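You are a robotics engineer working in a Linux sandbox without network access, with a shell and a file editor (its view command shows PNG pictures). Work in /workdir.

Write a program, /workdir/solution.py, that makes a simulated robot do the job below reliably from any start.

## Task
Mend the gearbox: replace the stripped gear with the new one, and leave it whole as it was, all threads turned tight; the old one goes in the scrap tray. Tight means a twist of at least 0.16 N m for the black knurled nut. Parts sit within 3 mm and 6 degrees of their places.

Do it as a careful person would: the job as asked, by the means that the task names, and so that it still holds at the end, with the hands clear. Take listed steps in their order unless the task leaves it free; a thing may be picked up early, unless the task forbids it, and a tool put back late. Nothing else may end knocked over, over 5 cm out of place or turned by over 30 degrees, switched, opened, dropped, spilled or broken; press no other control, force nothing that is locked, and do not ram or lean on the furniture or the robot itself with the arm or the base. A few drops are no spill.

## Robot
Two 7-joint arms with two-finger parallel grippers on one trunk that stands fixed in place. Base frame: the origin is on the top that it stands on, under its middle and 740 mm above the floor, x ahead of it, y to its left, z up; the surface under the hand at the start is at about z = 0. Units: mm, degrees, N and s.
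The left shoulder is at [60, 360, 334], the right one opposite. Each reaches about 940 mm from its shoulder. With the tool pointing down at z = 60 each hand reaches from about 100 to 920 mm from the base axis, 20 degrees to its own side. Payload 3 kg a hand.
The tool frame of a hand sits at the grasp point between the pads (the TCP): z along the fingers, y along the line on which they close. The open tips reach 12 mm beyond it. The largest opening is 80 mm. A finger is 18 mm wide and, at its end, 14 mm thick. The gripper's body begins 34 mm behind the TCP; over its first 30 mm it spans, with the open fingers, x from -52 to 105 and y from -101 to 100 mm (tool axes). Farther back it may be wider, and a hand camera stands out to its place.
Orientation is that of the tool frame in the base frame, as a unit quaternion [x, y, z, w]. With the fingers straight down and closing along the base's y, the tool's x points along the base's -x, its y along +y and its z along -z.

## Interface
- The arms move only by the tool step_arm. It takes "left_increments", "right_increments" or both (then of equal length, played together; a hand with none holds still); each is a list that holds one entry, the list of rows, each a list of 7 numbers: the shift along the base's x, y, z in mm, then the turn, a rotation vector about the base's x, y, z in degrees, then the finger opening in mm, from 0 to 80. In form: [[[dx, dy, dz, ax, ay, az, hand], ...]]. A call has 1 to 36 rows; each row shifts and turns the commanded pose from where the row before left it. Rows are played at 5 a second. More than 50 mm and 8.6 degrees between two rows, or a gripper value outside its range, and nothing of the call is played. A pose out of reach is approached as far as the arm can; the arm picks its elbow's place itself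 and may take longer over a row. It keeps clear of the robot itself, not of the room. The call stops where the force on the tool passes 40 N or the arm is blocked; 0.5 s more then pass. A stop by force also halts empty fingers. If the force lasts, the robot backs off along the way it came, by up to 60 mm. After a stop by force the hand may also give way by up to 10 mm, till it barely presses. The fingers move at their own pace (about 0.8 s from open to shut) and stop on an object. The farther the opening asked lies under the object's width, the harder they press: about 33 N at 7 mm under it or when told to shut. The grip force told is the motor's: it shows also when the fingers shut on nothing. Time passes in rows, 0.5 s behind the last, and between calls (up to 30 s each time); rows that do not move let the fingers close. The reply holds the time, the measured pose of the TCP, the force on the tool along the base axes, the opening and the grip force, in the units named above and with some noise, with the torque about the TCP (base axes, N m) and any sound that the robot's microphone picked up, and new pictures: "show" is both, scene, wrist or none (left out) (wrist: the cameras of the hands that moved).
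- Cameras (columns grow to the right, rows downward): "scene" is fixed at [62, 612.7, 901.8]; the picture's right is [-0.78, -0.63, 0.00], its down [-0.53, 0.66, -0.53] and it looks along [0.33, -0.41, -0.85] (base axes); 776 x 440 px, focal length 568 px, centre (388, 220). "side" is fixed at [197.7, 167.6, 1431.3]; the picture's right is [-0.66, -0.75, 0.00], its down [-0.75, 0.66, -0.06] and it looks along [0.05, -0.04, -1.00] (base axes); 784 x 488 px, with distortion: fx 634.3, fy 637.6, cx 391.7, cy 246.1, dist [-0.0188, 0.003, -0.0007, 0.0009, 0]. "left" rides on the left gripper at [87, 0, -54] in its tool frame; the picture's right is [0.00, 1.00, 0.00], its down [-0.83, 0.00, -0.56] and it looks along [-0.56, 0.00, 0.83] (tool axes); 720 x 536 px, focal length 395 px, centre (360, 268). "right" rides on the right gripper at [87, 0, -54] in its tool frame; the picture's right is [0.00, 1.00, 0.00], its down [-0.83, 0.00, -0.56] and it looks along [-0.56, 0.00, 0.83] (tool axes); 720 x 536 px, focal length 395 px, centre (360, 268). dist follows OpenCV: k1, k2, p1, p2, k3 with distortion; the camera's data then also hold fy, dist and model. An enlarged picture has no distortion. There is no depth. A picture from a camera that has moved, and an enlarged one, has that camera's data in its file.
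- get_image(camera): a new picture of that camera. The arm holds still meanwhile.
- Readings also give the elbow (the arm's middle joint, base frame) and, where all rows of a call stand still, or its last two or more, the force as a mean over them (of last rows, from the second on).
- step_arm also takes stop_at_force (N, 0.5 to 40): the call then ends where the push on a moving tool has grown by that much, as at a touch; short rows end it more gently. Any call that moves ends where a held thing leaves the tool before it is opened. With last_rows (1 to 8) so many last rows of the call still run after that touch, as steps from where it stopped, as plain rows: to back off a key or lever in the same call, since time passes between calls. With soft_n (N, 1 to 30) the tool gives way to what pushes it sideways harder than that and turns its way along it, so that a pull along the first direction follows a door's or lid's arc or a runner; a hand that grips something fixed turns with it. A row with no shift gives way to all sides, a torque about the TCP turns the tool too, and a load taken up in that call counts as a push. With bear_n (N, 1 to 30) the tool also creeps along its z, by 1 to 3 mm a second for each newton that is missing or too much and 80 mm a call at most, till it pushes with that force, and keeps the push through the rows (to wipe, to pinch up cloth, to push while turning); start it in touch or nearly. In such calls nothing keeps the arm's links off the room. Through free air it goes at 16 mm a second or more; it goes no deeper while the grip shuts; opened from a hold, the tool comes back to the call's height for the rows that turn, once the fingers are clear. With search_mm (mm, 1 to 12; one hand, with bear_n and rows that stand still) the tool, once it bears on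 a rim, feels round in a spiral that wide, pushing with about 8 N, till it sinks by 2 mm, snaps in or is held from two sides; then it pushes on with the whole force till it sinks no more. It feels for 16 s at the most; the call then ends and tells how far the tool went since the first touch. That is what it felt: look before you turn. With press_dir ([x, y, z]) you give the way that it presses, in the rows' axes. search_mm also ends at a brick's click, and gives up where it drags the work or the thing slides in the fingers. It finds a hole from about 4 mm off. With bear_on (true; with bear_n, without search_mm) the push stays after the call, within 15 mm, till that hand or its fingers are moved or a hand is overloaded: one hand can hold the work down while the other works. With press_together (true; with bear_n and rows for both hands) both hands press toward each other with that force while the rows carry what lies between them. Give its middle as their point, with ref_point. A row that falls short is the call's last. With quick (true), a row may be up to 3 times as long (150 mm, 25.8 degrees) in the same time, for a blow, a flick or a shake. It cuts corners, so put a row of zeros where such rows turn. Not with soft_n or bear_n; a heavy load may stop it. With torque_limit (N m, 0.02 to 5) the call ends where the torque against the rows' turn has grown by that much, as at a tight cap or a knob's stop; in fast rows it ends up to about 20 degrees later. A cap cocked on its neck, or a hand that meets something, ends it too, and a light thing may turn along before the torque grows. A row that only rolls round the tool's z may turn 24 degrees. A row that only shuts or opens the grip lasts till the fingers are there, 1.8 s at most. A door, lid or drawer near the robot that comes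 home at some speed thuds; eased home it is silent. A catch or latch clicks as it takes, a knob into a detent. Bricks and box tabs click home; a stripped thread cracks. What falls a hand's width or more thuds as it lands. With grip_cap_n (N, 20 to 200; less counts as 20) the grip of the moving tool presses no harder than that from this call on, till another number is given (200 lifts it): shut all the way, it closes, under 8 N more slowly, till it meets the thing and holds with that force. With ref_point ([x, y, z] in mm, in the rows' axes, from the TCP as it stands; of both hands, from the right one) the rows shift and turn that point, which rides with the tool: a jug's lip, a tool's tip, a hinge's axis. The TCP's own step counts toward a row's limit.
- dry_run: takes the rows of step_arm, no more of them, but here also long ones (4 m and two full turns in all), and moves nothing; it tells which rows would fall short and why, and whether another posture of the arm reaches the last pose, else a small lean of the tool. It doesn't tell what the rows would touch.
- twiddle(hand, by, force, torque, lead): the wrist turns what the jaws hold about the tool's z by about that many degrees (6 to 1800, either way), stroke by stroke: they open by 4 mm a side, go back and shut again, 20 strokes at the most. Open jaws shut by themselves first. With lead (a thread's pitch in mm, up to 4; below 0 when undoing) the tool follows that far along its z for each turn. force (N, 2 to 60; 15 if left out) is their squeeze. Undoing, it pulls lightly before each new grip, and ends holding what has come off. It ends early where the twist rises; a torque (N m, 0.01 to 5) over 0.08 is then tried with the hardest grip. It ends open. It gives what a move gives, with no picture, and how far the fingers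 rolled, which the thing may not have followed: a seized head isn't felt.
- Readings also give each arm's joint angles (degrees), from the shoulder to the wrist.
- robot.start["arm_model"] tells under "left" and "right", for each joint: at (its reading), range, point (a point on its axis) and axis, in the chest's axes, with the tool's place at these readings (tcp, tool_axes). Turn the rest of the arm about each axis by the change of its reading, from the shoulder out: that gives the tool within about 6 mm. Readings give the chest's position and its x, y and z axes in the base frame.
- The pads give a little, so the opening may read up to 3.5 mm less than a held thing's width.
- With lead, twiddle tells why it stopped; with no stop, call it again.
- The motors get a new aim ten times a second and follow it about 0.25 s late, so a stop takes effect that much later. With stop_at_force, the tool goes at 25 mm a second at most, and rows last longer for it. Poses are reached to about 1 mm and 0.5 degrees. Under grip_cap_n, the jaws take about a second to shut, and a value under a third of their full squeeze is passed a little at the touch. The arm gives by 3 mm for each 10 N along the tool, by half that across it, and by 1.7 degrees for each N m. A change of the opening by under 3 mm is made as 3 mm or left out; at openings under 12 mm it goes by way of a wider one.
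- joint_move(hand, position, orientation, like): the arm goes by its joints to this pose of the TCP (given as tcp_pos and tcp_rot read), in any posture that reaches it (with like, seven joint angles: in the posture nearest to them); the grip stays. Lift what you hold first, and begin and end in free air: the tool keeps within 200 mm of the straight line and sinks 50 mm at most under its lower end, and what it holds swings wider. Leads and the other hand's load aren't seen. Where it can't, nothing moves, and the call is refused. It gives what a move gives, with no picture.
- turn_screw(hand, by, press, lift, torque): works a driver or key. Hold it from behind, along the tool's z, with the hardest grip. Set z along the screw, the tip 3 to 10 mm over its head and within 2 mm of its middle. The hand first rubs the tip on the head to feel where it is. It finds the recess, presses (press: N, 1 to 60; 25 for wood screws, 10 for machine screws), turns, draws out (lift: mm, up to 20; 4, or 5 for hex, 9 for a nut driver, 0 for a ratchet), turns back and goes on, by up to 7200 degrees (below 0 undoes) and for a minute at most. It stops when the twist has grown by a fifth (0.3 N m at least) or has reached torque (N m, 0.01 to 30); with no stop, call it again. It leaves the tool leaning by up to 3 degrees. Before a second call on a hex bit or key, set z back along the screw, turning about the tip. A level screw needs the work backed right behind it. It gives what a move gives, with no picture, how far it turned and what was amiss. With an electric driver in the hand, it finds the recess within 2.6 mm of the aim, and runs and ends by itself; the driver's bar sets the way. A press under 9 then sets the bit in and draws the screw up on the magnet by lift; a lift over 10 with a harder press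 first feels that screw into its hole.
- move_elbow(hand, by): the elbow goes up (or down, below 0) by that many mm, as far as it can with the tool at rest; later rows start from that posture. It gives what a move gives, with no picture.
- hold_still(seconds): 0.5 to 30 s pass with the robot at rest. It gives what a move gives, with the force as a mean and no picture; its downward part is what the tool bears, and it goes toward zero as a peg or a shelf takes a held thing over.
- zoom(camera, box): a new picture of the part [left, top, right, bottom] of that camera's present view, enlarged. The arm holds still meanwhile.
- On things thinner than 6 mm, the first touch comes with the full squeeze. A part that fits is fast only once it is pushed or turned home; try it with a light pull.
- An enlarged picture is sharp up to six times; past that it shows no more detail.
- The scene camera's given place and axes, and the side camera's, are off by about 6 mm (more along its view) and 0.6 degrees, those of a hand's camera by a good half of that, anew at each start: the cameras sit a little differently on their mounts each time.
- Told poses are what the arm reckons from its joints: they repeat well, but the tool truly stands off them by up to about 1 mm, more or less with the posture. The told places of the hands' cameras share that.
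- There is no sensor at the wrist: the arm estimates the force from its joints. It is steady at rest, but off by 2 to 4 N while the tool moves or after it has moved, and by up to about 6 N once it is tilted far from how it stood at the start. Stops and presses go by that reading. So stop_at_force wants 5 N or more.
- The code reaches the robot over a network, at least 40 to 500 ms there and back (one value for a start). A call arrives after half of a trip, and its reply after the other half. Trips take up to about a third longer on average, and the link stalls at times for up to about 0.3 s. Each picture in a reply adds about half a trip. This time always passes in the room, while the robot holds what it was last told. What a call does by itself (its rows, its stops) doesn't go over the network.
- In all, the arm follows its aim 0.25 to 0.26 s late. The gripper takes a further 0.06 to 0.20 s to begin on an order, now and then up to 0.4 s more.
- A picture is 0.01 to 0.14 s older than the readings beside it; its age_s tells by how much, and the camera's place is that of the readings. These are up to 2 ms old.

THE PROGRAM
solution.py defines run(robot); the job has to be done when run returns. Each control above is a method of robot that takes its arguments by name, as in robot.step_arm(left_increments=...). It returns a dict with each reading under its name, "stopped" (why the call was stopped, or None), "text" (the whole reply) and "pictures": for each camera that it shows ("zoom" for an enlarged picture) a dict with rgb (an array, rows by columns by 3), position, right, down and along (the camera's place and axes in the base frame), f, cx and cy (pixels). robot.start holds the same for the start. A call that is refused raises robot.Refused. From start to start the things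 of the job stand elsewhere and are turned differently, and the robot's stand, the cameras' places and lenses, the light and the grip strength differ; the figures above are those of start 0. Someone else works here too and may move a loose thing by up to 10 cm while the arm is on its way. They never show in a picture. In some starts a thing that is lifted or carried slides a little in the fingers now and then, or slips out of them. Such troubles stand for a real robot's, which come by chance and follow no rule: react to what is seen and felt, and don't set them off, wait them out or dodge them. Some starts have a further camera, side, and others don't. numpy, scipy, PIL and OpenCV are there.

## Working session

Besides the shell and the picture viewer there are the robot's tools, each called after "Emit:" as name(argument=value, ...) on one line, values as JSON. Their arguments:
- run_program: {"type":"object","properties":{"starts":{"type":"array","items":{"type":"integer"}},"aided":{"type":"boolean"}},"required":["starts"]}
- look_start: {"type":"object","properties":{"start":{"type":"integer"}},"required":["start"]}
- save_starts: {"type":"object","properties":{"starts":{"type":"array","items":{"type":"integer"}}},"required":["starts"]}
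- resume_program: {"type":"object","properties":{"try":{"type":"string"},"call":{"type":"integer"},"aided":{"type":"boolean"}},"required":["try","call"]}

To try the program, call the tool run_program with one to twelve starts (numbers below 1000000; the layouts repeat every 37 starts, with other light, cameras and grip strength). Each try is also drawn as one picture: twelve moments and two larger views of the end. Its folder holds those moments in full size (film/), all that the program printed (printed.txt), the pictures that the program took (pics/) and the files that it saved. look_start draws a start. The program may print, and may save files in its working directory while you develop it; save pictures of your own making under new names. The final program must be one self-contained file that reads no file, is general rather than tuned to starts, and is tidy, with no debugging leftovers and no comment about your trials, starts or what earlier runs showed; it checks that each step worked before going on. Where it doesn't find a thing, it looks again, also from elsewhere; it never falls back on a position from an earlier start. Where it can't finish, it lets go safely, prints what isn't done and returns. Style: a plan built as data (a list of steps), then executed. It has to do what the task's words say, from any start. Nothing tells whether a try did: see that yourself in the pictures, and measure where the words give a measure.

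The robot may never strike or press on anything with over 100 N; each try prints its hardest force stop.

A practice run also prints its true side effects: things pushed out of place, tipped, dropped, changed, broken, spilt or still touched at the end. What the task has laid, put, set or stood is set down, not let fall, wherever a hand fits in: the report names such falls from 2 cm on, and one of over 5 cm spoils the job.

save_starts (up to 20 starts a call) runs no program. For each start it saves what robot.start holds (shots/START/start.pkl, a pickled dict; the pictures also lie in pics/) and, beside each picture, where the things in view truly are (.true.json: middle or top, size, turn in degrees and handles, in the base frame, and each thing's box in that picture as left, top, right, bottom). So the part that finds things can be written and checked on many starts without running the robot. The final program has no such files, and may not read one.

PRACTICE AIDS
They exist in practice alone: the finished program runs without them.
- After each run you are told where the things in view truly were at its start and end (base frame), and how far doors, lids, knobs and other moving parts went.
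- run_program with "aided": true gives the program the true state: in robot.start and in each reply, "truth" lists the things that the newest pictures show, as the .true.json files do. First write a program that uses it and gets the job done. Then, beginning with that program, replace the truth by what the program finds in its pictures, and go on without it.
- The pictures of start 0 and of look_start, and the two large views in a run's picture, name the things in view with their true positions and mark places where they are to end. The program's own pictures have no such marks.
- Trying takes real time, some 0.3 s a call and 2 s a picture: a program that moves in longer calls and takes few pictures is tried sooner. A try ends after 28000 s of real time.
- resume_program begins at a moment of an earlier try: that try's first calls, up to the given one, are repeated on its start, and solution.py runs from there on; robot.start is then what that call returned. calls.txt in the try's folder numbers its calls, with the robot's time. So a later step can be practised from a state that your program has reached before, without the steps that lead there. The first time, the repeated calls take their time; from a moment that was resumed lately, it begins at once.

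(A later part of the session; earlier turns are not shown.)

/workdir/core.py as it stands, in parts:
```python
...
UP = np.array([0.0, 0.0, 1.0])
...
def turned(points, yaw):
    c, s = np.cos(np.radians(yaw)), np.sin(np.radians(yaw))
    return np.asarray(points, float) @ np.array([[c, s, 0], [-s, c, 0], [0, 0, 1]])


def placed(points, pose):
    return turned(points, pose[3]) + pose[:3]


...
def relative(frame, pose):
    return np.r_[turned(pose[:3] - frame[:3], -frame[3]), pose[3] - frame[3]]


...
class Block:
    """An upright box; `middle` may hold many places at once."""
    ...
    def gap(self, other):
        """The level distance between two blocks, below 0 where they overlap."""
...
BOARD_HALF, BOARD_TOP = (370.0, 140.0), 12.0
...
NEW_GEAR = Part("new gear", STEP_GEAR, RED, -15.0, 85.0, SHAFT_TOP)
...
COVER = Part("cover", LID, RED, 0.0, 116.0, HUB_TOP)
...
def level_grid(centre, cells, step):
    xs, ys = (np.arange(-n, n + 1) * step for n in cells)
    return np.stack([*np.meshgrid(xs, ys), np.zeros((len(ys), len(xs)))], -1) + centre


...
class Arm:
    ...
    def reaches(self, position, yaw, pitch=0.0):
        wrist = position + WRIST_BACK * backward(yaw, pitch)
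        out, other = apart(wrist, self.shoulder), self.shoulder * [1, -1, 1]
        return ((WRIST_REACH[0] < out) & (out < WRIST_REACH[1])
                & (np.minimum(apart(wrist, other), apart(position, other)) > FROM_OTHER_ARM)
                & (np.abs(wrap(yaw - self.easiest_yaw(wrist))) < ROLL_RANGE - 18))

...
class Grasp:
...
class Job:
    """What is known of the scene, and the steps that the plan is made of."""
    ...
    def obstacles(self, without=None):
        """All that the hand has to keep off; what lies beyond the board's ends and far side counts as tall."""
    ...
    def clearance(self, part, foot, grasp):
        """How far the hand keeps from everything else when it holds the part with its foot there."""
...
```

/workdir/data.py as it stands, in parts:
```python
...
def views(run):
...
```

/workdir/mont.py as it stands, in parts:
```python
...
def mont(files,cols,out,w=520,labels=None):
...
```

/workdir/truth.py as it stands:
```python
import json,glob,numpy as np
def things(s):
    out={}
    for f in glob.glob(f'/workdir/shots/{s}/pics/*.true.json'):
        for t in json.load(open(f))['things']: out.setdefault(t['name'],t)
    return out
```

```bash
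cd /workdir && sed -n '421,$p' p2_job.py; cat t8.py; cat lib0.py; cat data.py
```

```text
            arm.move(start, step=2.5, touch=9.0)
            return False
        del self.mounted[part]
        return True

    def take(self, part):
        """Ends with the part in a hand, at travelling height."""
        if self.load is part:
            return
        if part in self.mounted:
            self.look_at_gearbox()
            yaw = self.heading() + part.shape.hold_phase
            self.close_on(part, seat_of(part, self.gearbox, self.mounted[part]), Grasp(self.worker, yaw, 0.0))
            if not self.draw_off(part):
                self.release()
                raise Trouble(f"the {part.name} doesn't come off")
        else:
            grasp = self.find(part)
            self.close_on(part, self.loose[part], grasp)
            del self.loose[part]
        self.arm.rise(TRAVEL_Z)

    def release(self):
        """Opens the hand a little and returns where it left its load."""
        arm, part = self.arm, self.load
        pose, self.load = compose(arm.pose, self.held), None
        arm.grip(NUT_LOOSE if part.shape is NUT else Grasp(arm, arm.yaw, arm.pitch).hold(part).width + 8)
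        return pose

    def free_spot(self, part, taker):
        """A place on the board where the hand can leave its load and `taker` can take it upright, and the yaw."""
        arm, shape = self.arm, part.shape
        spots = placed(level_grid(BOARD_TOP * UP, (35, 12), 10.0).reshape(-1, 3), self.board)
        lying = [Block(self.tray[:3], self.tray[3], TRAY_HALF), Block(self.gearbox[:3], self.gearbox[3], PLATE_HALF)]
        lying += [Block(pose[:3], pose[3], other.shape.half) for other, pose in self.loose.items()] + self.taken_spots
        handed_on = taker is not arm or arm.pitch != 0
        best = np.inf, None, None
        for yaw in self.board[3] + np.arange(0, 360, 90.0):
            body = Block(spots, yaw, shape.half)
            good = taker.reaches(spots, yaw) & (self.clearance(part, spots, Grasp(taker, yaw, 0.0)) > (30 if handed_on else 12))
            good &= np.all([body.gap(block) > 28 for block in lying], axis=0)
            good &= np.all([self.on_board(spots + turned([x * shape.half[0], y * shape.half[1], 0], yaw), -24)
                            for x in (-1, 1) for y in (-1, 1)], axis=0)
            cost = (apart(spots, arm.aim) + 2 * np.maximum(430 - apart(spots, taker.shoulder), 0)
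                    + 2 * np.maximum(apart(spots, taker.shoulder) - 680, 0)
                    + 2 * np.maximum(330 - apart(spots, self.other(taker).shoulder), 0))
            for own in np.arange(0, 360, 15.0) if handed_on else [yaw]:
                works = good & arm.reaches(spots, own, arm.pitch)
                if handed_on and works.any():
                    works &= self.clearance(part, spots, Grasp(arm, own, arm.pitch)) > 12
                    works &= (arm.pitch <= 0) | (np.abs(wrap(own - arm.bearing(spots))) < 50)
                total = np.where(works, cost + 0.4 * np.abs(arm.unwrapped(own, spots) - arm.yaw), np.inf)
                if total.min() < best[0]:
                    best = total.min(), spots[np.argmin(total)], own
        if best[1] is None:
            raise Trouble(f"there is no room for the {part.name}")
        return best[1:]

    def set_down(self, foot, yaw):
        """Lowers the load till it stands there, lets go and draws back."""
        arm, part, way = self.arm, self.load, backward(yaw, self.arm.pitch)
        goal = foot - turned(self.held[:3], yaw)
        self.go_over(goal + way * (TRAVEL_Z - goal[2]) / way[2], yaw, arm.pitch)
        early = arm.move(goal + way * 9 / way[2], step=5.0, touch=11.0)
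        if early or not arm.move(goal - 5 * UP, step=1.5, touch=7.0) or arm.pose[2] - goal[2] > 7:
            self.taken_spots.append(Block(foot, yaw, part.shape.half))
            raise Trouble(f"the {part.name} found no firm stand")
        arm.lift(0.6)
        pose = self.release()
        self.loose[part] = np.r_[raised(pose, foot[2]), pose[3]]
        arm.rise(TRAVEL_Z)

    def take_upright(self, part, taker):
        """Ends with the part upright in that arm's hand, if need be by way of a free spot on the board."""
        for _ in range(3):
            self.take(part)
            if self.arm is taker and taker.pitch == 0:
                return
            self.set_down(*self.free_spot(part, taker))
        raise Trouble(f"the {part.name} can't be taken upright")

    # -- the steps

    def bring_within_reach(self, part):
        """Moves a part that the worker can't take upright where it lies."""
        grasp = self.choose_grasp(part) if self.load is None else None
        if grasp is None or grasp.arm is not self.worker or grasp.pitch:
            self.take(part)
            self.set_down(*self.free_spot(part, self.worker))

    def put_aside(self, part):
        self.take(part)
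        self.set_down(*self.free_spot(part, self.worker))

    def tray_spot(self, part, arm):
        """The best room, place and yaw with which that arm can set the part into the tray."""
        options = [(-np.inf, None, None)]
        for yaw in self.tray[3] + np.arange(0, 360, 7.5):
            spots = placed(level_grid(TRAY_FLOOR * UP, (5, 5), 4.0).reshape(-1, 3), self.tray)
            room = np.minimum(self.clearance(part, spots, Grasp(arm, yaw, 0.0)), 9.0)
            room = np.where(arm.reaches(spots, yaw), room - apart(spots, self.tray) / 10, -np.inf)
            room -= abs(arm.unwrapped(yaw, self.tray) - arm.easiest_yaw(self.tray)) / 100
            options.append((room.max(), spots[np.argmax(room)], yaw))
        return max(options, key=lambda option: option[0])

    def discard(self, part):
        """Sets the part down in the tray, with the other arm if the worker has no room there."""
        arm = self.worker if self.tray_spot(part, self.worker)[0] > 1 else self.other(self.worker)
        self.take_upright(part, arm)
        for _ in range(4):
            room, foot, yaw = self.tray_spot(part, arm)
            if room < -3:
                raise Trouble("the hand has no room at the tray")
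            self.go_over(raised(foot, TRAVEL_Z), yaw)
            pose = self.sight_tray(arm.look(), self.tray, 130)
            if pose is None:
                arm.lift(130)
                pose = self.sight_tray(arm.look(), self.tray, 200)
            if pose is None:
                break
            moved, self.tray = apart(pose, self.tray), pose
            if moved < 20:
                self.set_down(*self.tray_spot(part, arm)[1:])
                return
        raise Trouble("the tray isn't in sight")

    def fit(self, part):
        """Lowers the part over its pin till it sits, feeling for the pin and for the gaps between the teeth."""
        self.take_upright(part, self.worker)
        arm, seen = self.worker, self.see_load(self.look_at_gearbox())
        if apart(seen, self.held_seen) > SLIDE:
            self.set_down(*self.free_spot(part, arm))
            raise Trouble(f"the {part.name} slid in the fingers")
        rise = THREAD_LENGTH if part.shape is NUT else 0.0
        seat = seat_of(part, self.gearbox, rise)
        twist = self.held[3] if part is COVER else seen[3]
        yaw = self.heading() + wrap(seat[3] - twist - self.heading(), part.shape.period)
        goal = seat[:3] - turned(self.held[:3], yaw)
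        above = goal + (part.pin_top + 2.5 - seat[2]) * UP
        shifts = [turned([radius, 0, 0], yaw + angle) for radius, angles in FEELING for angle in angles]
        twists = [0.0, 4.0, -4.0, 8.0, 2.0, -2.0]
        arm.move(raised(goal, arm.aim[2]), yaw)
        if arm.move(above + 3 * UP, step=5.0, touch=11.0):
            raise Trouble(f"something is in the way of the {part.name}")
        arm.move(above, yaw, exact=True)
        while True:
            arm.move(raised(arm.aim, goal[2] - 4), step=1.5, touch=9.0)
            short = arm.pose[2] - goal[2]
            if short < (4.8 if part is COVER else 1.7):
                break
            on_teeth = part.shape in (STEP_GEAR, OUTPUT_GEAR) and short < 12
            (twists if on_teeth else shifts).pop(0)
            if not (shifts and twists):
                raise Trouble(f"the {part.name} doesn't go on")
            if on_teeth:
                arm.lift(2.5)
                arm.move(arm.aim, yaw + twists[0])
            else:
                arm.move(raised(arm.aim, above[2] + 1.5), step=3.0)
                arm.move(above + shifts[0], yaw + twists[0], exact=True)
        arm.lift(0.6)
        self.release()
        self.mounted[part] = rise
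        arm.rise(TRAVEL_Z)

    def grip_nut(self, nut, end):
        """Grips a nut on its stud at one end of a stroke. Returns the yaws of both ends, which clear the hub."""
        self.look_at_gearbox()
        pose = seat_of(nut, self.gearbox, np.clip(self.mounted[nut], 0, THREAD_LENGTH))
        yaws = pose[3] + NUT.hold_phase + np.arange(-540, 540, NUT.period)
        yaws = yaws[(np.abs(wrap(yaws - pose[3], 180)) < 46)
                    & (np.abs(yaws - self.worker.easiest_yaw(pose)) < ROLL_RANGE - 14)][[0, -1]]
        self.close_on(nut, pose, Grasp(self.worker, yaws[end], 0.0))
        return yaws

    def turn_nut(self, nut, by, speed=22.5, **limit):
        """Turns the held nut, following its thread. Tells whether the limit ended the turn."""
        arm, before = self.arm, self.arm.yaw
        ended = arm.play(arm.rows(by / 360 * THREAD_PITCH * UP, by, turn_step=speed), **limit)
        self.mounted[nut] += (arm.yaw - before) / 360 * THREAD_PITCH
        return ended

    def regrip_nut(self, nut, yaw):
        """Lets go of the nut, swings the fingers back above the hub and grips it again."""
        arm = self.arm
        goal = seat_of(nut, self.gearbox, np.clip(self.mounted[nut], 0, THREAD_LENGTH))[:3] + NUT.hold.height * UP
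        above = max(goal[2], HUB_TOP + FINGER_TIP + 2.5)
        arm.opening = NUT_LOOSE
        rows = arm.rows(np.zeros(3)) + arm.rows((above - arm.aim[2]) * UP)
        arm.opening = NUT.hold.opening - 2
        arm.play(rows + arm.rows(np.zeros(3)) + arm.rows(np.zeros(3), yaw - arm.yaw, turn_step=23.0)
                 + arm.rows((goal[2] - above) * UP, step=5.0))
        if np.linalg.norm(arm.pose[:3] - goal) > 0.6:
            arm.move(goal, exact=True)
        arm.grip(0)
        if abs(arm.width - NUT.hold.width) > 3:
            raise Trouble(f"the fingers missed the {nut.name}")

    def unscrew(self, nut):
        """Turns the nut till it is free and lifts it off."""
        if nut not in self.mounted:
            return
        start, end = self.grip_nut(nut, 0)
        while self.mounted[nut] < 2 * THREAD_LENGTH:
            self.turn_nut(nut, end - start)
            if self.mounted[nut] > THREAD_LENGTH + 0.6 and self.draw_off(nut):
                self.arm.rise(TRAVEL_Z)
                return
            self.regrip_nut(nut, start)
        raise Trouble(f"the {nut.name} doesn't come off")

    def tighten(self, nut):
        """Runs the nut down till it resists twice in a row, then gives it a last firm twist."""
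        end, start = self.grip_nut(nut, 1)
        resisted = False
        while self.mounted[nut] > -2.5:
            speed = 22.5 if self.mounted[nut] > 1.3 else 6.0 if resisted else 12.0
            ended = self.turn_nut(nut, end - start, speed, torque_limit=TIGHTENING_TORQUE)
            if ended and resisted and start - self.arm.yaw < 45:
                self.turn_nut(nut, -12.0, 4.0)
                self.release()
                self.mounted[nut] = 0.0
                self.arm.rise(TRAVEL_Z)
                return
            resisted = ended
            self.regrip_nut(nut, start)
        raise Trouble(f"the {nut.name} doesn't get tight")

    def inspect(self):
        self.look_at_gearbox()

    # -- when a step fails

    def recover(self):
        """Settles what the hand still holds and brings it clear."""
        arm, part = self.arm, self.load
        self.failed_grasps = []
        if part in self.mounted:
            self.release()
        elif part and arm.width < Grasp(arm, arm.yaw, arm.pitch).hold(part).width - 3:
            where = self.release()
            arm.rise(max(TRAVEL_Z, arm.aim[2]))
            self.loose[part] = self.scan(part, [])
        arm.rise(max(TRAVEL_Z, arm.aim[2]))

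    def attempt(self, action, *parts):
        for left in reversed(range(TRIES)):
            try:
                return getattr(self, action)(*parts)
            except Trouble:
                if not left:
                    raise
                self.recover()

    def withdraw(self):
        """Sets down what is still held and takes both hands away."""
        self.recover()
        if self.load:
            self.set_down(*self.free_spot(self.load, self.arm))
        self.arm.rest()


PLAN = [
    ("survey",),
    ("bring_within_reach", NEW_GEAR),
    ("unscrew", OUTPUT_NUT), ("put_aside", OUTPUT_NUT),
    ("unscrew", MOTOR_NUT), ("put_aside", MOTOR_NUT),
    ("put_aside", COVER), ("put_aside", YELLOW_GEAR), ("put_aside", GREEN_GEAR),
    ("discard", OLD_GEAR),
    ("fit", NEW_GEAR), ("fit", GREEN_GEAR), ("fit", YELLOW_GEAR), ("fit", COVER),
    ("fit", MOTOR_NUT), ("tighten", MOTOR_NUT),
    ("fit", OUTPUT_NUT), ("tighten", OUTPUT_NUT),
    ("inspect",),
]


def describe(step):
    return " ".join([step[0].replace("_", " ")] + [f"the {part.name}" for part in step[1:]])


def run(robot):
    job = Job(robot)
    for number, step in enumerate(PLAN):
        try:
            job.attempt(*step)
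        except (Trouble, robot.Refused) as trouble:
            print(f"Stopped: {trouble}. Not done: {'; '.join(map(describe, PLAN[number:]))}.")
            break
    else:
        print("The gearbox is mended and the stripped gear is in the tray.")
    try:
        job.withdraw()
    except (Trouble, robot.Refused) as trouble:
        print(f"The hands aren't clear: {trouble}.")
# offline planning over all layouts
import pickle,time,sys
from core import *
from truth import things
np.set_printoptions(precision=0,suppress=True,linewidth=200)
class R: pass
for s in range(37):
    T=things(s);r=R();r.start=pickle.load(open(f'shots/{s}/start.pkl','rb'));J=Job(r);t0=time.time()
    g=T['gearbox frame'];J.gearbox=np.r_[g['centre'][:2],0,g['yaw']]
    tr=T.get('scrap tray') or T.get('scrap')
    if tr is None: print(s,'no tray');continue
    J.tray=np.r_[(tr.get('centre') or tr['top'])[:2],0,tr['yaw']]
    J.board=np.r_[placed([-295,-66,0],J.tray),tr['yaw']]
    n=T['new gear'];J.loose[NEW_GEAR]=np.r_[n['centre'][:2],12,n['yaw']]
    J.worker=J.arm=max(J.left,J.right,key=J.stud_reach);o=[J.worker.side[0]]
    try:
        G=J.choose_grasp(NEW_GEAR);p=J.loose[NEW_GEAR]
        o.append('%s p%d y%d c%d'%(G.arm.side[0],G.pitch,wrap(G.yaw-G.arm.bearing(p)),J.clearance(NEW_GEAR,p[:3],G)))
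        if G.pitch or G.arm is not J.worker:
            a=J.arm=G.arm;a.pitch=G.pitch;a.yaw=G.yaw;a.aim=p[:3];del J.loose[NEW_GEAR]
            f,y=J.free_spot(NEW_GEAR,J.worker);J.loose[NEW_GEAR]=np.r_[f,7];o.append('st%d'%apart(f,p))
        a=J.arm=J.worker;a.pitch=0
        for part in (OUTPUT_NUT,MOTOR_NUT,COVER,YELLOW_GEAR,GREEN_GEAR):
            a.aim=seat_of(part,J.gearbox)[:3];a.yaw=J.heading()
            f,y=J.free_spot(part,a);J.loose[part]=np.r_[f,y-part.shape.hold_phase];o.append('%d/r%d'%(apart(f,a.aim),apart(f,a.shoulder)))
        o.append('tray %.0f %.0f'%(J.tray_spot(OLD_GEAR,a)[0],J.tray_spot(OLD_GEAR,J.other(a))[0]))
        for part in (NEW_GEAR,GREEN_GEAR,YELLOW_GEAR,COVER,MOTOR_NUT,OUTPUT_NUT):
            G=J.choose_grasp(part);o.append('%s%d'%('' if G.arm is a and not G.pitch else '!',J.clearance(part,J.loose[part][:3],G)));del J.loose[part]
    except Trouble as e: o.append(str(e))
    print(s,*o)
print(time.time()-t0)
import numpy as np, os, sys, time, pickle
from scipy.spatial.transform import Rotation as Rot
np.set_printoptions(precision=2,suppress=True,linewidth=160)
DOWN=Rot.from_quat([0,1,0,0])
def ori(yaw=0,pitch=0,roll=0):
    return Rot.from_euler('z',yaw,degrees=True)*Rot.from_euler('y',pitch,degrees=True)*Rot.from_euler('x',roll,degrees=True)*DOWN
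def ypr(R): return (R*DOWN.inv()).as_euler('ZYX',degrees=True)
class Log:
    def __init__(s,robot):
        s.r=robot;s.start=robot.start;s.Refused=robot.Refused;s.f=open('log.pkl','wb');s.n=0
        pickle.dump(('start',{},robot.start),s.f)
    def __getattr__(s,name):
        def call(**kw):
            rep=getattr(s.r,name)(**kw);s.n+=1
            pickle.dump((name,kw,rep),s.f);s.f.flush()
            return rep
        return call
def extra(rep):
    return ' | '.join(l for l in rep['text'].split('\n') if not l.startswith(('head pan','stopped in','stops so','left_','right_','chest','t:','left joints allow','right joints allow')))
class Arm:
    def __init__(s,robot,side):
        s.r=robot;s.side=side;s.upd(robot.start);s.g=robot.start[side+'_opening'];s.sync()
    def sync(s): s.cp=s.p.copy();s.cR=s.R;s.k=1
    def upd(s,rep):
        s.last=rep
        s.p=np.array(rep[s.side+'_tcp_pos'],float);s.R=Rot.from_quat(rep[s.side+'_tcp_rot'])
        return rep
    def say(s,tag=''):
        r=s.last;h=s.side
        print(f"[{s.r.n}] {tag} t={r['t']} p={s.p} d={s.p-s.cp} ypr={ypr(s.R)} F={r[h+'_ft_force']} M={r[h+'_moment']} op={r[h+'_opening']} gf={r[h+'_gripper_force']} stop={(r['stopped'] or '')[:70]} {extra(r)}")
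    def rows(s,rows,**kw):
        rep=s.upd(s.r.step_arm(**{s.side+'_increments':[[list(map(float,r)) for r in rows]]},**kw))
        for r in rows: s.cp=s.cp+r[:3];s.cR=Rot.from_rotvec(r[3:6],degrees=True)*s.cR
        if 'out of reach' in rep['text']: s.say('REACH');raise RuntimeError('reach')
        if rep['stopped'] and 'stop_at_force' not in kw and 'torque_limit' not in kw and 'bear_n' not in kw: s.say('STOP');raise RuntimeError('stop')
        if rep['stopped'] or 'bear_n' in kw or 'soft_n' in kw: s.sync()
        return rep
    def go(s,p=None,R=None,g=None,step=40,astep=8,still=1,free=True,**kw):
        p=s.cp if p is None else np.array(p,float);R=s.cR if R is None else R
        if g is not None:s.g=g
        d=p-s.cp
        def un(R,pos):
            y,pi,ro=ypr(R);mid=np.degrees(np.arctan2(pos[1]+360,pos[0]-60))+45 if s.side=='right' else np.degrees(np.arctan2(pos[1]-360,pos[0]-60))-45
            return np.array([(y-mid+180)%360-180+mid,pi,ro])
        e0,e1=un(s.cR,s.cp),un(R,p)
        n=int(max(1,np.ceil(np.linalg.norm(d)/step),np.ceil(np.linalg.norm(e1-e0)/astep)))
        Rs=[ori(*(e0+(e1-e0)*i/n)) for i in range(n+1)]
        rows=[[*(d/n),*(Rs[i+1]*Rs[i].inv()).as_rotvec(degrees=True),s.g] for i in range(n)]+[[0,0,0,0,0,0,s.g]]*still
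        while len(rows)>36:
            s.rows(rows[:30]);rows=rows[30:]
        rep=s.rows(rows,**kw)
        if free and np.linalg.norm(d)>5 and not rep['stopped']:
            s.k+=1;w=1/s.k
            s.cp=s.cp+w*(s.p-s.cp);s.cR=Rot.from_rotvec(w*(s.R*s.cR.inv()).as_rotvec())*s.cR
        return rep
    def grip(s,g,**kw):
        s.g=g;return s.rows([[0,0,0,0,0,0,g]],**kw)
    def tw(s,**kw):
        s.upd(s.r.twiddle(hand=s.side,**kw));s.g=s.last[s.side+'_opening'];s.sync();s.say('twiddle %s'%kw)
    def truth(s,names=None,cam='left'):
        r=s.r.get_image(camera=cam)
        print('     T',*[f"{t['name']} {t.get('centre')} {t.get('yaw')} {t.get('tilt')};" for t in r.get('truth',[]) if names is None or any(n in t['name'] for n in names)])
def look_pose(target,dist,yaw,elev):
    R=ori(yaw,pitch=(elev-55.85))
    along=R.apply([-0.5613,0,0.8276]);cam=np.array(target)-along*dist
    return cam-R.apply([87,0,-54]),R
def readlog(path):
    out=[]
    with open(path,'rb') as f:
        while True:
            try: out.append(pickle.load(f))
            except EOFError: return out
from kin import Kin
def jm(s,p,R,start):
    K=Kin(start,s.side);q,e=K.natural(np.array(p,float),R)
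    t=s.last['t']
    s.upd(s.r.joint_move(hand=s.side,position=[float(v) for v in p],orientation=[float(v) for v in R.as_quat()],like=[float(v) for v in q]))
    s.cp=np.array(p,float);s.cR=R;s.k=1
    s.say('jm %.1fs like %s got %s'%(s.last['t']-t,q.round(0),s.last[s.side+'_joint angles']))
Arm.jm=jm
import sys,glob,pickle,numpy as np
from lib0 import readlog
def views(run):
    "list of (index, side, picture dict, truth, last readings)"
    L=readlog(f'/workdir/runs/{run}/log.pkl');out=[];last=L[0][2]
    for i,(n,kw,rep) in enumerate(L):
        if 'right_tcp_pos' in rep or 'left_tcp_pos' in rep: last={**last,**rep}
        if i==0: continue
        for cam,p in rep.get('pictures',{}).items():
            out.append(dict(i=i,cam=cam,pic=p,truth=rep.get('truth'),rd=last,kw=kw))
    return out,L[0][2]
S21=[0,3,4,5,10,13,14,21,24,26,33,36]
```

View /workdir/start0/pics/000_side.png

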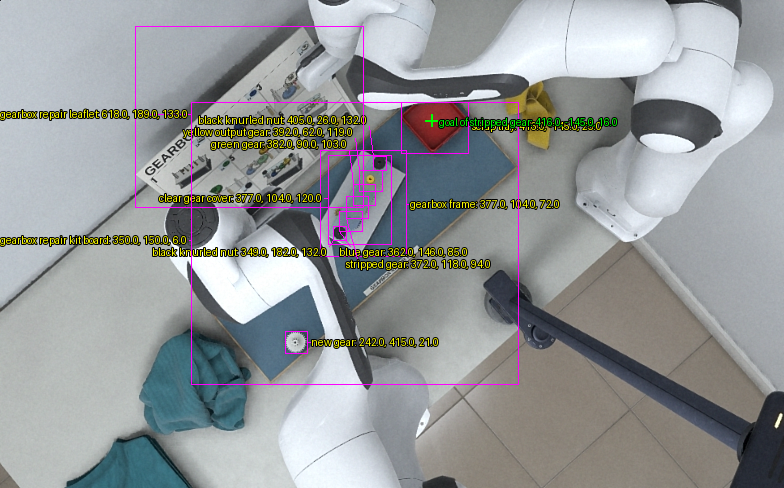

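```bash
cd /workdir && cat truth.py; cat mont.py; cat t7.py; ls runs; ls shots | head -50; python3 -c "
from truth import things
import json
for k,v in things(0).items(): print(k,v)
"
```

```text
import json,glob,numpy as np
def things(s):
    out={}
    for f in glob.glob(f'/workdir/shots/{s}/pics/*.true.json'):
        for t in json.load(open(f))['things']: out.setdefault(t['name'],t)
    return out
import sys,cv2,numpy as np
def mont(files,cols,out,w=520,labels=None):
    ims=[]
    for i,f in enumerate(files):
        im=cv2.imread(f) if isinstance(f,str) else f
        h=int(im.shape[0]*w/im.shape[1])
        im=cv2.resize(im,(w,h),interpolation=cv2.INTER_AREA if w<im.shape[1] else cv2.INTER_CUBIC)
        lab=labels[i] if labels else (f[-28:] if isinstance(f,str) else str(i))
        cv2.putText(im,lab,(4,16),0,0.5,(0,0,0),3);cv2.putText(im,lab,(4,16),0,0.5,(0,255,255),1)
        ims.append(im)
    H=max(i.shape[0] for i in ims)
    ims=[cv2.copyMakeBorder(i,0,H-i.shape[0],0,0,cv2.BORDER_CONSTANT) for i in ims]
    while len(ims)%cols: ims.append(np.zeros_like(ims[0]))
    cv2.imwrite(out,np.vstack([np.hstack(ims[i:i+cols]) for i in range(0,len(ims),cols)]))
if __name__=='__main__':
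    mont(sys.argv[4:],int(sys.argv[2]),sys.argv[1],int(sys.argv[3]))
from data import *
from p1_vision import *
import time
np.set_printoptions(precision=2,suppress=True,linewidth=200)
cal=pickle.load(open('v/cal.pkl','rb'));Z6=np.zeros(6)
for s in S21:
    V,st=views(f'021_start{s}');T={t['name']:t for t in V[0]['truth']};g=T['gearbox frame'];pp=np.array([g['centre'][0]+3,g['centre'][1]-3,0,g['yaw']+1])
    t=time.time();W=[View(V[k]['pic'],Z6) for k in(1,2,3,5,6) if k<len(V)]
    P=[sight_gearbox(w,pp,16,3,np.arange(-12,13,4.)) for w in W]
    ok=[p is not None for p in P]
    m,p,q=fit_mount([w for w,o in zip(W,ok) if o],[p for p in P if p is not None])
    o=[]
    for v in V[5:]:
        r=sight_gearbox(View(v['pic'],m),p+[3,3,0,1],8,3);o.append(None if r is None else relative(p,r)[[0,1,3]].round(1))
    print(s,sum(ok),len(ok),np.r_[m,p[[0,1,3]]]-cal[s],'%.2f'%q,*o,'%.1fs'%(time.time()-t))
    v=View(V[0]['pic'],Z6)
    sb,pb=search(v,v.blueness(),BOARD,np.array([330,50,0.]),(100,200),np.arange(-102,-77,1.5),4)
    B=Block(pb[:3],pb[3],BOARD_HALF);on=lambda P:B.gap(Block(P,0,(0,0)))<0
    stt,pt=search(v,v.tone(REDDISH),TRAY,pb[:3],(160,400),np.arange(0,90,3),2.5,on)
    G=Block(p[:3],p[3],PLATE_HALF)
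    sn,pn=glimpse(v,NEW_GEAR,raised(pb,12),(160,400),lambda P:on(P)&(G.gap(Block(P,0,(0,0)))>20))
    s2,_=glimpse(v,NEW_GEAR,raised(pb,12),(160,400),lambda P:on(P)&(G.gap(Block(P,0,(0,0)))>20)&(apart(P,pn)>30))
    tr=T.get('scrap tray') or T['scrap']
    print('      board %.2f tray %.2f'%(sb,stt),pt[:2]-(tr.get('centre') or tr['top'])[:2],wrap(pt[3]-tr['yaw'],90),'gear %.2f next %.2f'%(sn,s2),pn[:2]-T['new gear']['centre'][:2])
003_start0
004_start0
005_start0
006_start0
007_start1
008_start0
009_start0
010_start1
011_start1
012_start1
013_start1
014_start1
015_start1
016_start1
017_start1
018_start1
019_start1
020_start1
020_start4
020_start6
021_start0
021_start10
021_start13
021_start14
021_start21
021_start24
021_start26
021_start3
021_start33
021_start36
021_start4
021_start5
0
1
10
11
12
13
14
15
16
17
18
19
2
20
21
22
23
24
25
26
27
28
29
3
30
31
32
33
34
35
36
4
5
6
7
8
9
gearbox frame {'name': 'gearbox frame', 'centre': [377.0, 104.0, 72.0], 'size': [200.0, 110.0, 121.0], 'yaw': -70.0, 'tilt': 0, 'foot_top_z': [12.0, 133.0], 'box': [320, 150, 406, 256]}
blue gear {'name': 'blue gear', 'centre': [362.0, 146.0, 85.0], 'size': [48.0, 47.0, 18.0], 'yaw': -70.0, 'tilt': 0, 'foot_top_z': [76.0, 94.0], 'box': [339, 211, 362, 231]}
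new gear {'name': 'new gear', 'centre': [242.0, 415.0, 21.0], 'size': [47.0, 48.0, 18.0], 'yaw': -9.0, 'tilt': 0, 'foot_top_z': [12.0, 30.0], 'box': [285, 331, 307, 353]}
green gear {'name': 'green gear', 'centre': [382.0, 90.0, 103.0], 'size': [47.0, 48.0, 18.0], 'yaw': -70.0, 'tilt': 0, 'foot_top_z': [94.0, 112.0], 'box': [353, 184, 375, 205]}
yellow output gear {'name': 'yellow output gear', 'centre': [392.0, 62.0, 119.0], 'size': [47.0, 48.0, 30.0], 'yaw': -70.0, 'tilt': 0, 'foot_top_z': [104.0, 134.0], 'box': [359, 170, 382, 191]}
clear gear cover {'name': 'clear gear cover', 'centre': [377.0, 104.0, 120.0], 'size': [194.0, 46.0, 8.0], 'yaw': -70.0, 'tilt': 0, 'foot_top_z': [116.0, 124.0], 'box': [328, 155, 391, 244]}
black knurled nut {'name': 'black knurled nut', 'centre': [349.0, 182.0, 132.0], 'size': [27.0, 27.0, 16.0], 'yaw': -70.0, 'tilt': 0, 'foot_top_z': [124.0, 140.0], 'box': [333, 226, 346, 240]}
stripped gear {'name': 'stripped gear', 'centre': [372.0, 118.0, 94.0], 'size': [47.0, 48.0, 18.0], 'yaw': -70.0, 'tilt': 0, 'foot_top_z': [85.0, 103.0], 'box': [346, 196, 368, 218]}
scrap {'name': 'scrap', 'top': [416.0, -145.0, 16.0], 'size': [104.0, 104.0], 'yaw': -90.0}
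gearbox repair leaflet {'name': 'gearbox repair leaflet', 'centre': [618.0, 189.0, 133.0], 'size': [420.0, 193.0, 265.0], 'yaw': -89.0, 'tilt': 0, 'foot_top_z': [0.0, 265.0], 'box': [135, 26, 363, 207]}
scrap tray {'name': 'scrap tray', 'centre': [416.0, -145.0, 25.0], 'size': [110.0, 110.0, 25.0], 'yaw': -90.0, 'tilt': 0, 'foot_top_z': [12.0, 37.0], 'box': [401, 102, 468, 153]}
gearbox repair kit board {'name': 'gearbox repair kit board', 'centre': [350.0, 150.0, 6.0], 'size': [740.0, 280.0, 12.0], 'yaw': -90.0, 'tilt': 0, 'foot_top_z': [0.0, 12.0], 'box': [191, 102, 518, 384]}
```

```bash
cd /workdir && python3 -c "
from truth import things
from core import *
np.set_printoptions(precision=0,suppress=True,linewidth=200)
for s in range(37):
    T=things(s);b=T.get('gearbox repair kit board');tr=T.get('scrap tray') or T.get('scrap')
    B=np.r_[b['centre'][:2],0,b['yaw']] if b else None
    if b is None or tr is None: print(s,'missing',b is None,tr is None);continue
    f=lambda t:relative(B,np.r_[(t.get('centre') or t['top'])[:2],0,t['yaw']])[[0,1,3]]
    print(s,B[[0,1,3]],'tray',f(tr),'box',f(T['gearbox frame']),'new',f(T['new gear'])[:2],'leaf',f(T['gearbox repair leaflet']) if 'gearbox repair leaflet' in T else None,[k for k in T if k not in things(0)])
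"
```

```text
0 [350. 150. -90.] tray [295.  66.   0.] box [46. 27. 20.] new [-265. -108.] leaf [-39. 268.   1.] []
1 [337.  24. -90.] tray [294.  66.   0.] box [ -3. -29. -16.] new [-259. -109.] leaf [  6. 258.  -1.] ['teal t-shirt']
2 missing True False
3 [325.   7. -93.] tray [295.  66.   0.] box [-168.   59.    5.] new [ 36. -87.] leaf [-38. 282.   3.] ['teal t-shirt']
4 [346.  12. -90.] tray [296.  63.   0.] box [-34. -14.   5.] new [ -29. -124.] leaf [  4. 264.   0.] []
5 [328.  46. -89.] tray [295.  64.   0.] box [76. -3. 39.] new [-244. -100.] leaf [ 56. 278.  -1.] []
6 [344.  26. -88.] tray [295.  64.   0.] box [-29.  24.   7.] new [-231.  -83.] leaf [  5. 265.  -2.] ['teal t-shirt']
7 missing True False
8 missing True False
9 [338.  49. -87.] tray [295.  63.   0.] box [ 34. -37. -19.] new [-242.  -67.] leaf [ 45. 282.  -3.] []
10 [328.  40. -89.] tray [295.  65.   0.] box [ 18. -55.  -5.] new [-139.  -54.] leaf [-36. 269.   0.] ['teal t-shirt']
11 missing True False
12 missing True False
13 [319. -43. -92.] tray [295.  64.   0.] box [ 57.  -2. -28.] new [-268.  -52.] leaf [-17. 278.   0.] ['yellow cloth']
14 missing True False
15 missing True False
16 missing True False
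17 [312. -15. -93.] tray [295.  66.   0.] box [-137.   45.   12.] new [-236.  -97.] leaf [ 17. 278.   2.] ['teal t-shirt']
18 [331. -36. -87.] tray [294.  67.   0.] box [-169.   41.   -4.] new [-136.  -69.] leaf [ -1. 278.  -3.] ['teal t-shirt']
19 [324.  23. -94.] tray [294.  67.   0.] box [93. 31. 26.] new [-244. -110.] leaf [ 86. 290.   5.] ['yellow cloth']
20 missing True False
21 missing True False
22 [337. 107. -89.] tray [295.  66.   0.] box [ 95. -24.  -5.] new [-217.  -79.] leaf [ 51. 282.  -1.] []
23 [353.  61. -90.] tray [295.  64.   0.] box [-25.  -5.   8.] new [  10. -113.] leaf [-75. 260.  -2.] ['teal t-shirt']
24 [342.  -1. -90.] tray [295.  63.   0.] box [101.  -3. -48.] new [-228. -117.] leaf [ -2. 261.   2.] []
25 missing True False
26 missing True False
27 [330.  97. -89.] tray [295.  65.   0.] box [ 47.   7. -25.] new [-154.  -99.] leaf [ 28. 271.  -1.] []
28 [329.  22. -90.] tray [294.  67.   0.] box [ 36.  15. -41.] new [-253.  -92.] leaf [ 13. 275.   3.] ['yellow cloth']
29 [334.  49. -90.] tray [295.  63.   0.] box [ 18. -10. -19.] new [-288.  -51.] leaf [ 41. 269.   0.] []
30 missing True False
31 missing True False
32 missing True False
33 missing True False
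34 missing True False
35 [341. 149. -88.] tray [296.  67.   0.] box [ 6. 45.  0.] new [ -62. -118.] leaf [ 42. 272.  -1.] ['teal t-shirt']
36 missing True False
```

```bash
cd /workdir && python3 -c "
from truth import things
from core import *
np.set_printoptions(precision=0,suppress=True,linewidth=200)
for s in range(37):
    T=things(s);tr=T.get('scrap tray') or T.get('scrap');tp=np.r_[(tr.get('centre') or tr['top'])[:2],0,tr['yaw']]
    B=np.r_[placed([-295,-65,0],tp),tp[3]]
    o=[]
    for k,t in T.items():
        if k in things(0) and 'leaflet' not in k: continue
        if 'centre' not in t: continue
        p=relative(B,np.r_[t['centre'][:2],0,t['yaw']])
        g=Block(np.zeros(3),0,BOARD_HALF).gap(Block(p[:3],p[3],(t['size'][0]/2,t['size'][1]/2)))
        o.append('%s %s gap%.0f top%.0f'%(k[-8:],p[:2],g,t['foot_top_z'][1]))
    print(s,*o,sep=' | ')
"
python3 - <<'E'
import sys;sys.path.insert(0,'/workdir')
from data import *
from mont import mont
import cv2
ims=[cv2.cvtColor(np.asarray(views(f'021_start{s}')[0][0]['pic']['rgb']),cv2.COLOR_RGB2BGR) for s in (4,5,14,21,33,3)]
mont(ims,3,'/workdir/v/m.png',600,[str(s) for s in (4,5,14,21,33,3)])
E
```

```text
0 |  leaflet [-39. 267.] gap27 top265Traceback (most recent call last):
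  File "<string>", line 12, in <module>
    p=relative(B,np.r_[t['centre'][:2],0,t['yaw']])
                                         ~^^^^^^^
KeyError: 'yaw'
```

View /workdir/v/m.png

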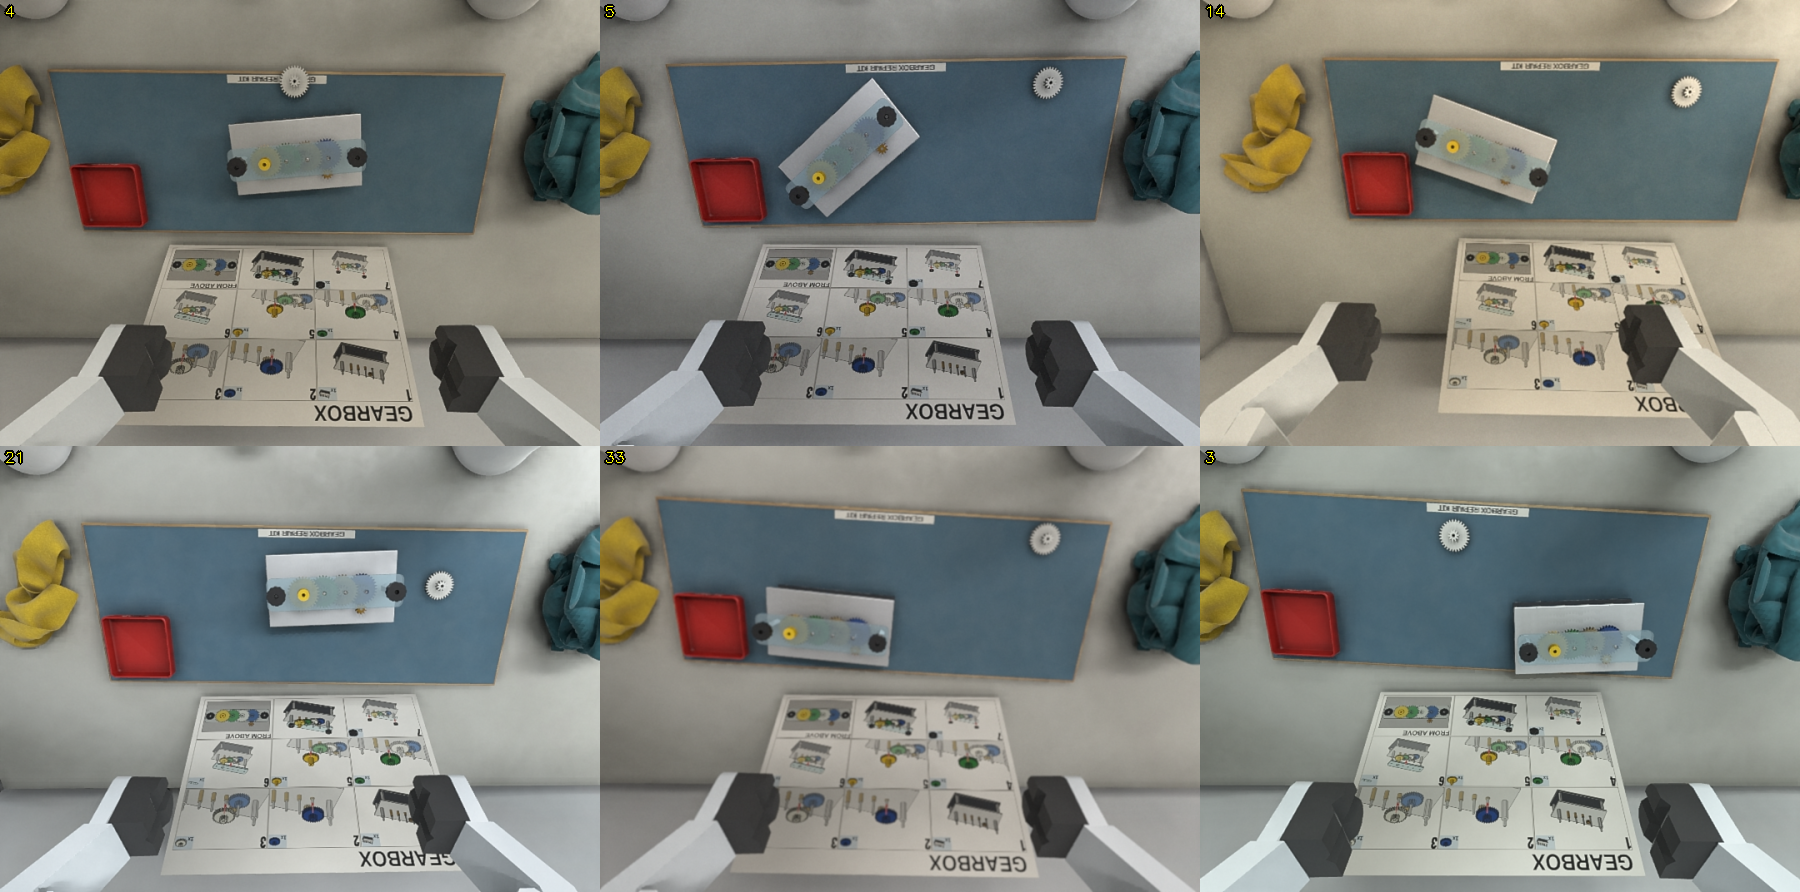

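```bash
cd /workdir && python3 -c "
from truth import things
from core import *
np.set_printoptions(precision=0,suppress=True,linewidth=200)
r={}
for s in range(37):
    T=things(s);tr=T.get('scrap tray') or T.get('scrap');tp=np.r_[(tr.get('centre') or tr['top'])[:2],0,tr['yaw']]
    B=np.r_[placed([-295,-65,0],tp),tp[3]]
    for k,t in T.items():
        if k in things(0) and 'leaflet' not in k: continue
        if 'centre' not in t: continue
        p=relative(B,np.r_[t['centre'][:2],0,t.get('yaw',B[3])])
        g=Block(np.zeros(3),0,BOARD_HALF).gap(Block(p[:3],p[3],(t['size'][0]/2,t['size'][1]/2)))
        r.setdefault(k,[]).append((*p[:2],g,t['foot_top_z'][1]))
for k,v in r.items(): print(k,len(v),np.min(v,0),np.median(v,0),np.max(v,0))
"
cat > t9.py <<'E'
import pickle,sys,cv2
from core import *
from truth import things
from mont import mont
class R: pass
def setup(s):
    T=things(s);r=R();r.start=pickle.load(open(f'/workdir/shots/{s}/start.pkl','rb'));J=Job(r)
    g=T['gearbox frame'];J.gearbox=np.r_[g['centre'][:2],0,g['yaw']]
    tr=T.get('scrap tray') or T.get('scrap')
    J.tray=np.r_[(tr.get('centre') or tr['top'])[:2],0,tr['yaw']]
    J.board=np.r_[placed([-295,-65,0],J.tray),tr['yaw']]
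    n=T['new gear'];J.loose[NEW_GEAR]=np.r_[n['centre'][:2],12,n['yaw']]
    J.worker=J.arm=max(J.left,J.right,key=J.stud_reach)
    return J
def px(p): return (int(560-p[1]*.8),int(500-p[0]*.8))
def box(im,b,c):
    P=[px(b.middle+turned([x*b.half[0],y*b.half[1],0],b.yaw)) for x,y in((1,1),(1,-1),(-1,-1),(-1,1))]
    cv2.polylines(im,[np.array(P)],True,c,1)
def draw(J):
    im=np.full((560,1120,3),255,np.uint8)
    box(im,Block(J.board[:3],J.board[3],BOARD_HALF),(200,100,0))
    for b in J.obstacles(): box(im,b,(0,0,0))
    for a in J.left,J.right: cv2.circle(im,px(a.shoulder),50,(0,0,255) if a is J.worker else (99,99,99),2)
    return im
if __name__=='__main__':
  ims=[];S=[0,1,4,5,6,35]
  for s in S:
    J=setup(s);im=draw(J);a=J.worker
    spots=placed(level_grid(BOARD_TOP*UP,(35,12),10.0).reshape(-1,3),J.board)
    ok=np.zeros(len(spots),bool);rr=ok.copy()
    for yaw in np.arange(0,360,15.):
        rr|=a.reaches(spots,yaw)
        ok|=a.reaches(spots,yaw)&(J.clearance(COVER,spots,Grasp(a,yaw,0.))>10)
    for p,o,r in zip(spots,ok,rr): cv2.circle(im,px(p),2,(0,180,0) if o else (0,200,255) if r else (200,200,200),-1)
    ims.append(im)
  mont(ims,2,'v/m.png',900,list(map(str,S)))
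E
python3 t9.py
```

```text
Traceback (most recent call last):
  File "<string>", line 13, in <module>
    g=Block(np.zeros(3),0,BOARD_HALF).gap(Block(p[:3],p[3],(t['size'][0]/2,t['size'][1]/2)))
                                                            ~^^^^^^^^
KeyError: 'size'
```

View /workdir/v/m.png

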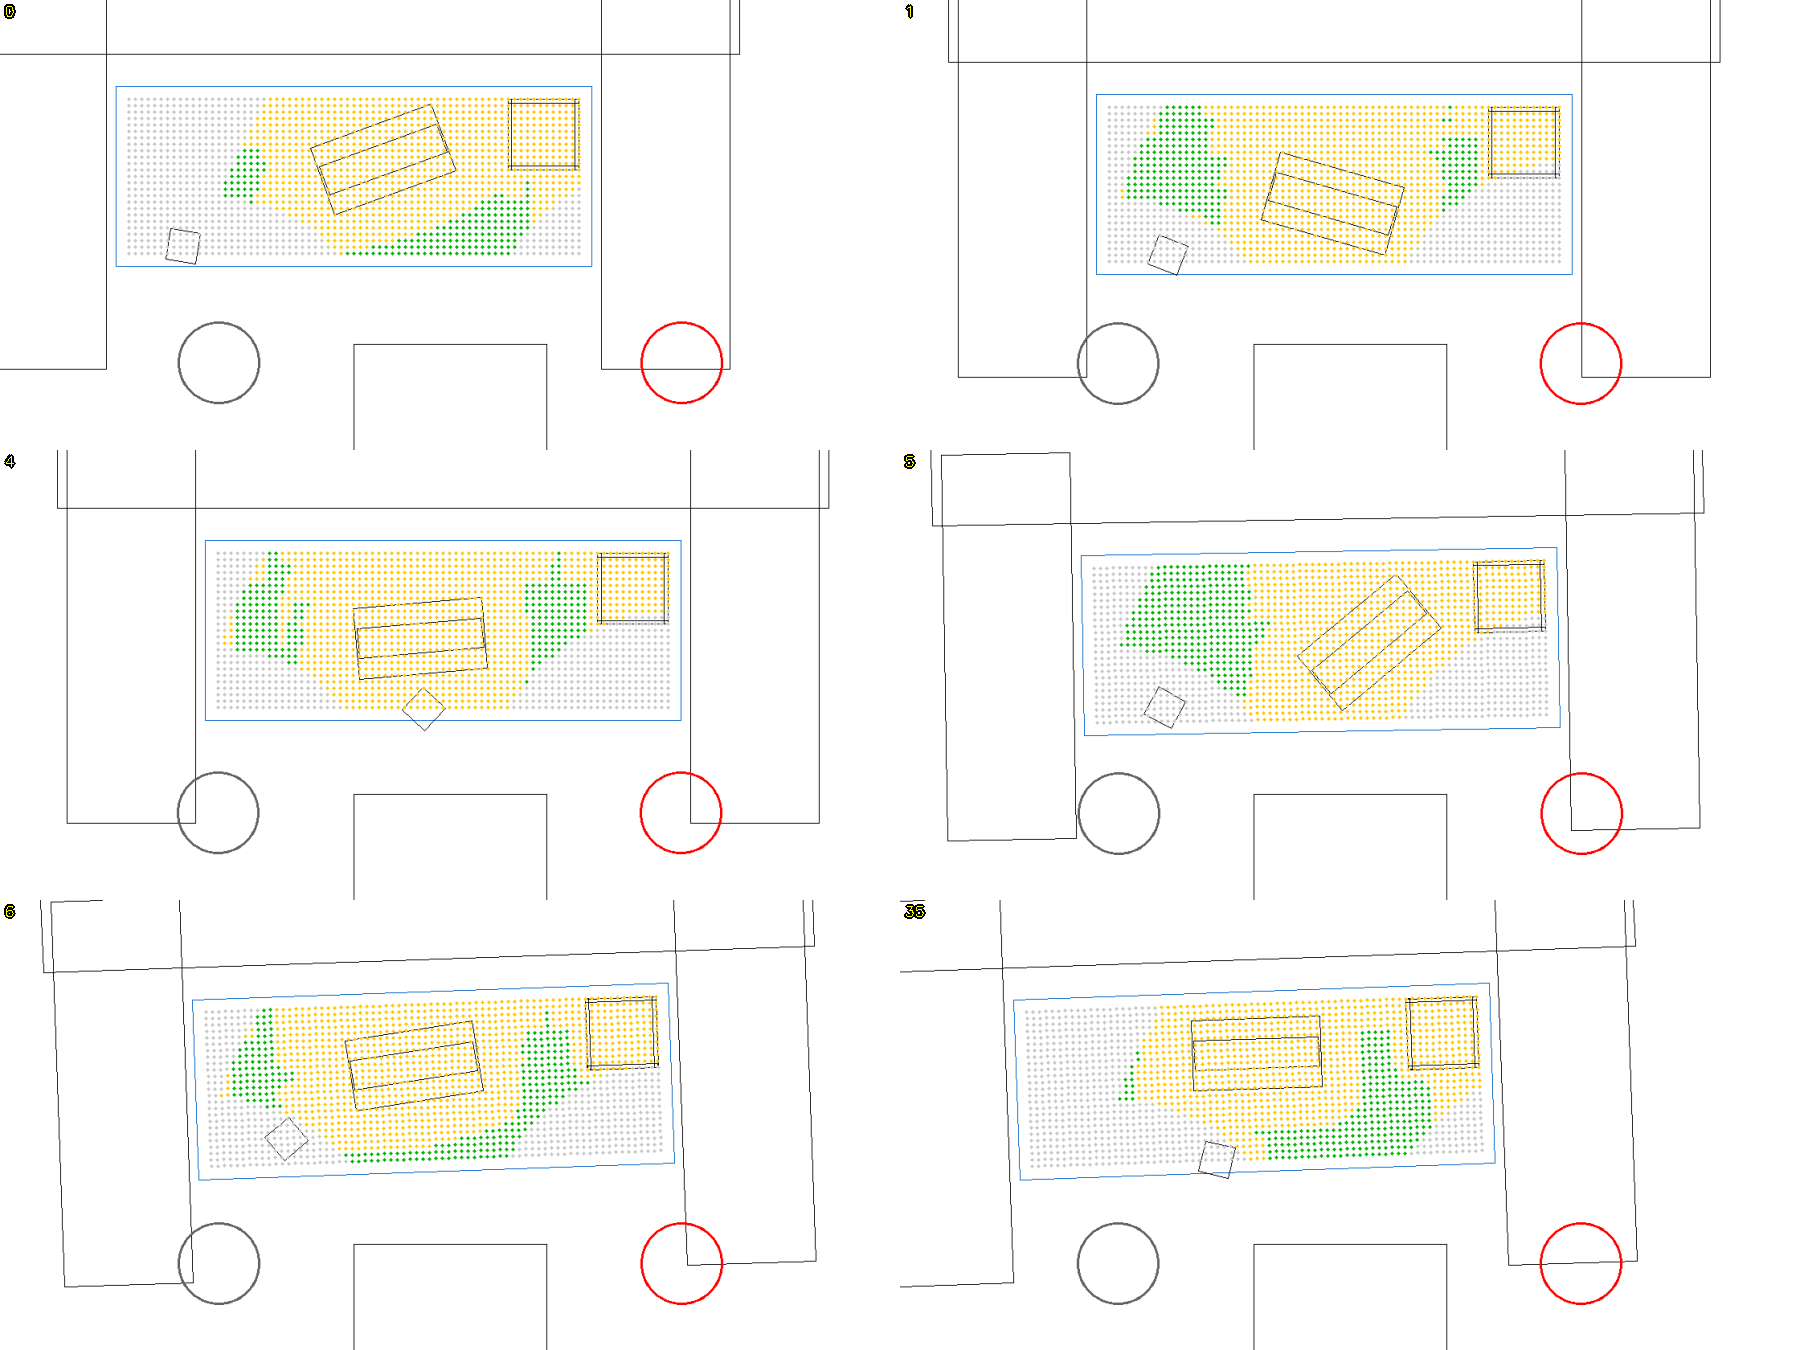

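```bash
cd /workdir && ls runs/018_start1 runs/018_start1/film runs/021_start4/film runs/021_start4/pics| head -70; python3 - <<'E'
import cv2,glob
from mont import mont
f=sorted(glob.glob('runs/018_start1/film/*'))
mont(f[:12:2],3,'v/m.png',640)
E
```

```text
runs/018_start1:
calls.txt
film
film.png
log.pkl
pics
printed.txt
solution.py

runs/018_start1/film:
00_355s.png
01_379s.png
02_401s.png
03_423s.png
04_446s.png
05_471s.png
06_496s.png
07_545s.png
08_597s.png
09_648s.png
10_684s.png
11_685s.png

runs/021_start4/film:
00_0s.png
01_5s.png
02_5s.png
03_11s.png
04_17s.png
05_22s.png
06_22s.png
07_27s.png
08_34s.png
09_39s.png
10_39s.png
11_39s.png

runs/021_start4/pics:
000_left.json
000_left.png
000_right.json
000_right.png
000_scene.json
000_scene.png
000_side.json
000_side.png
003_right.json
003_right.png
006_right.json
006_right.png
009_right.json
009_right.png
012_right.json
012_right.png
015_right.json
015_right.png
017_right.json
017_right.png
019_right.json
019_right.png
024_right.json
024_right.png
027_right.json
027_right.png
```

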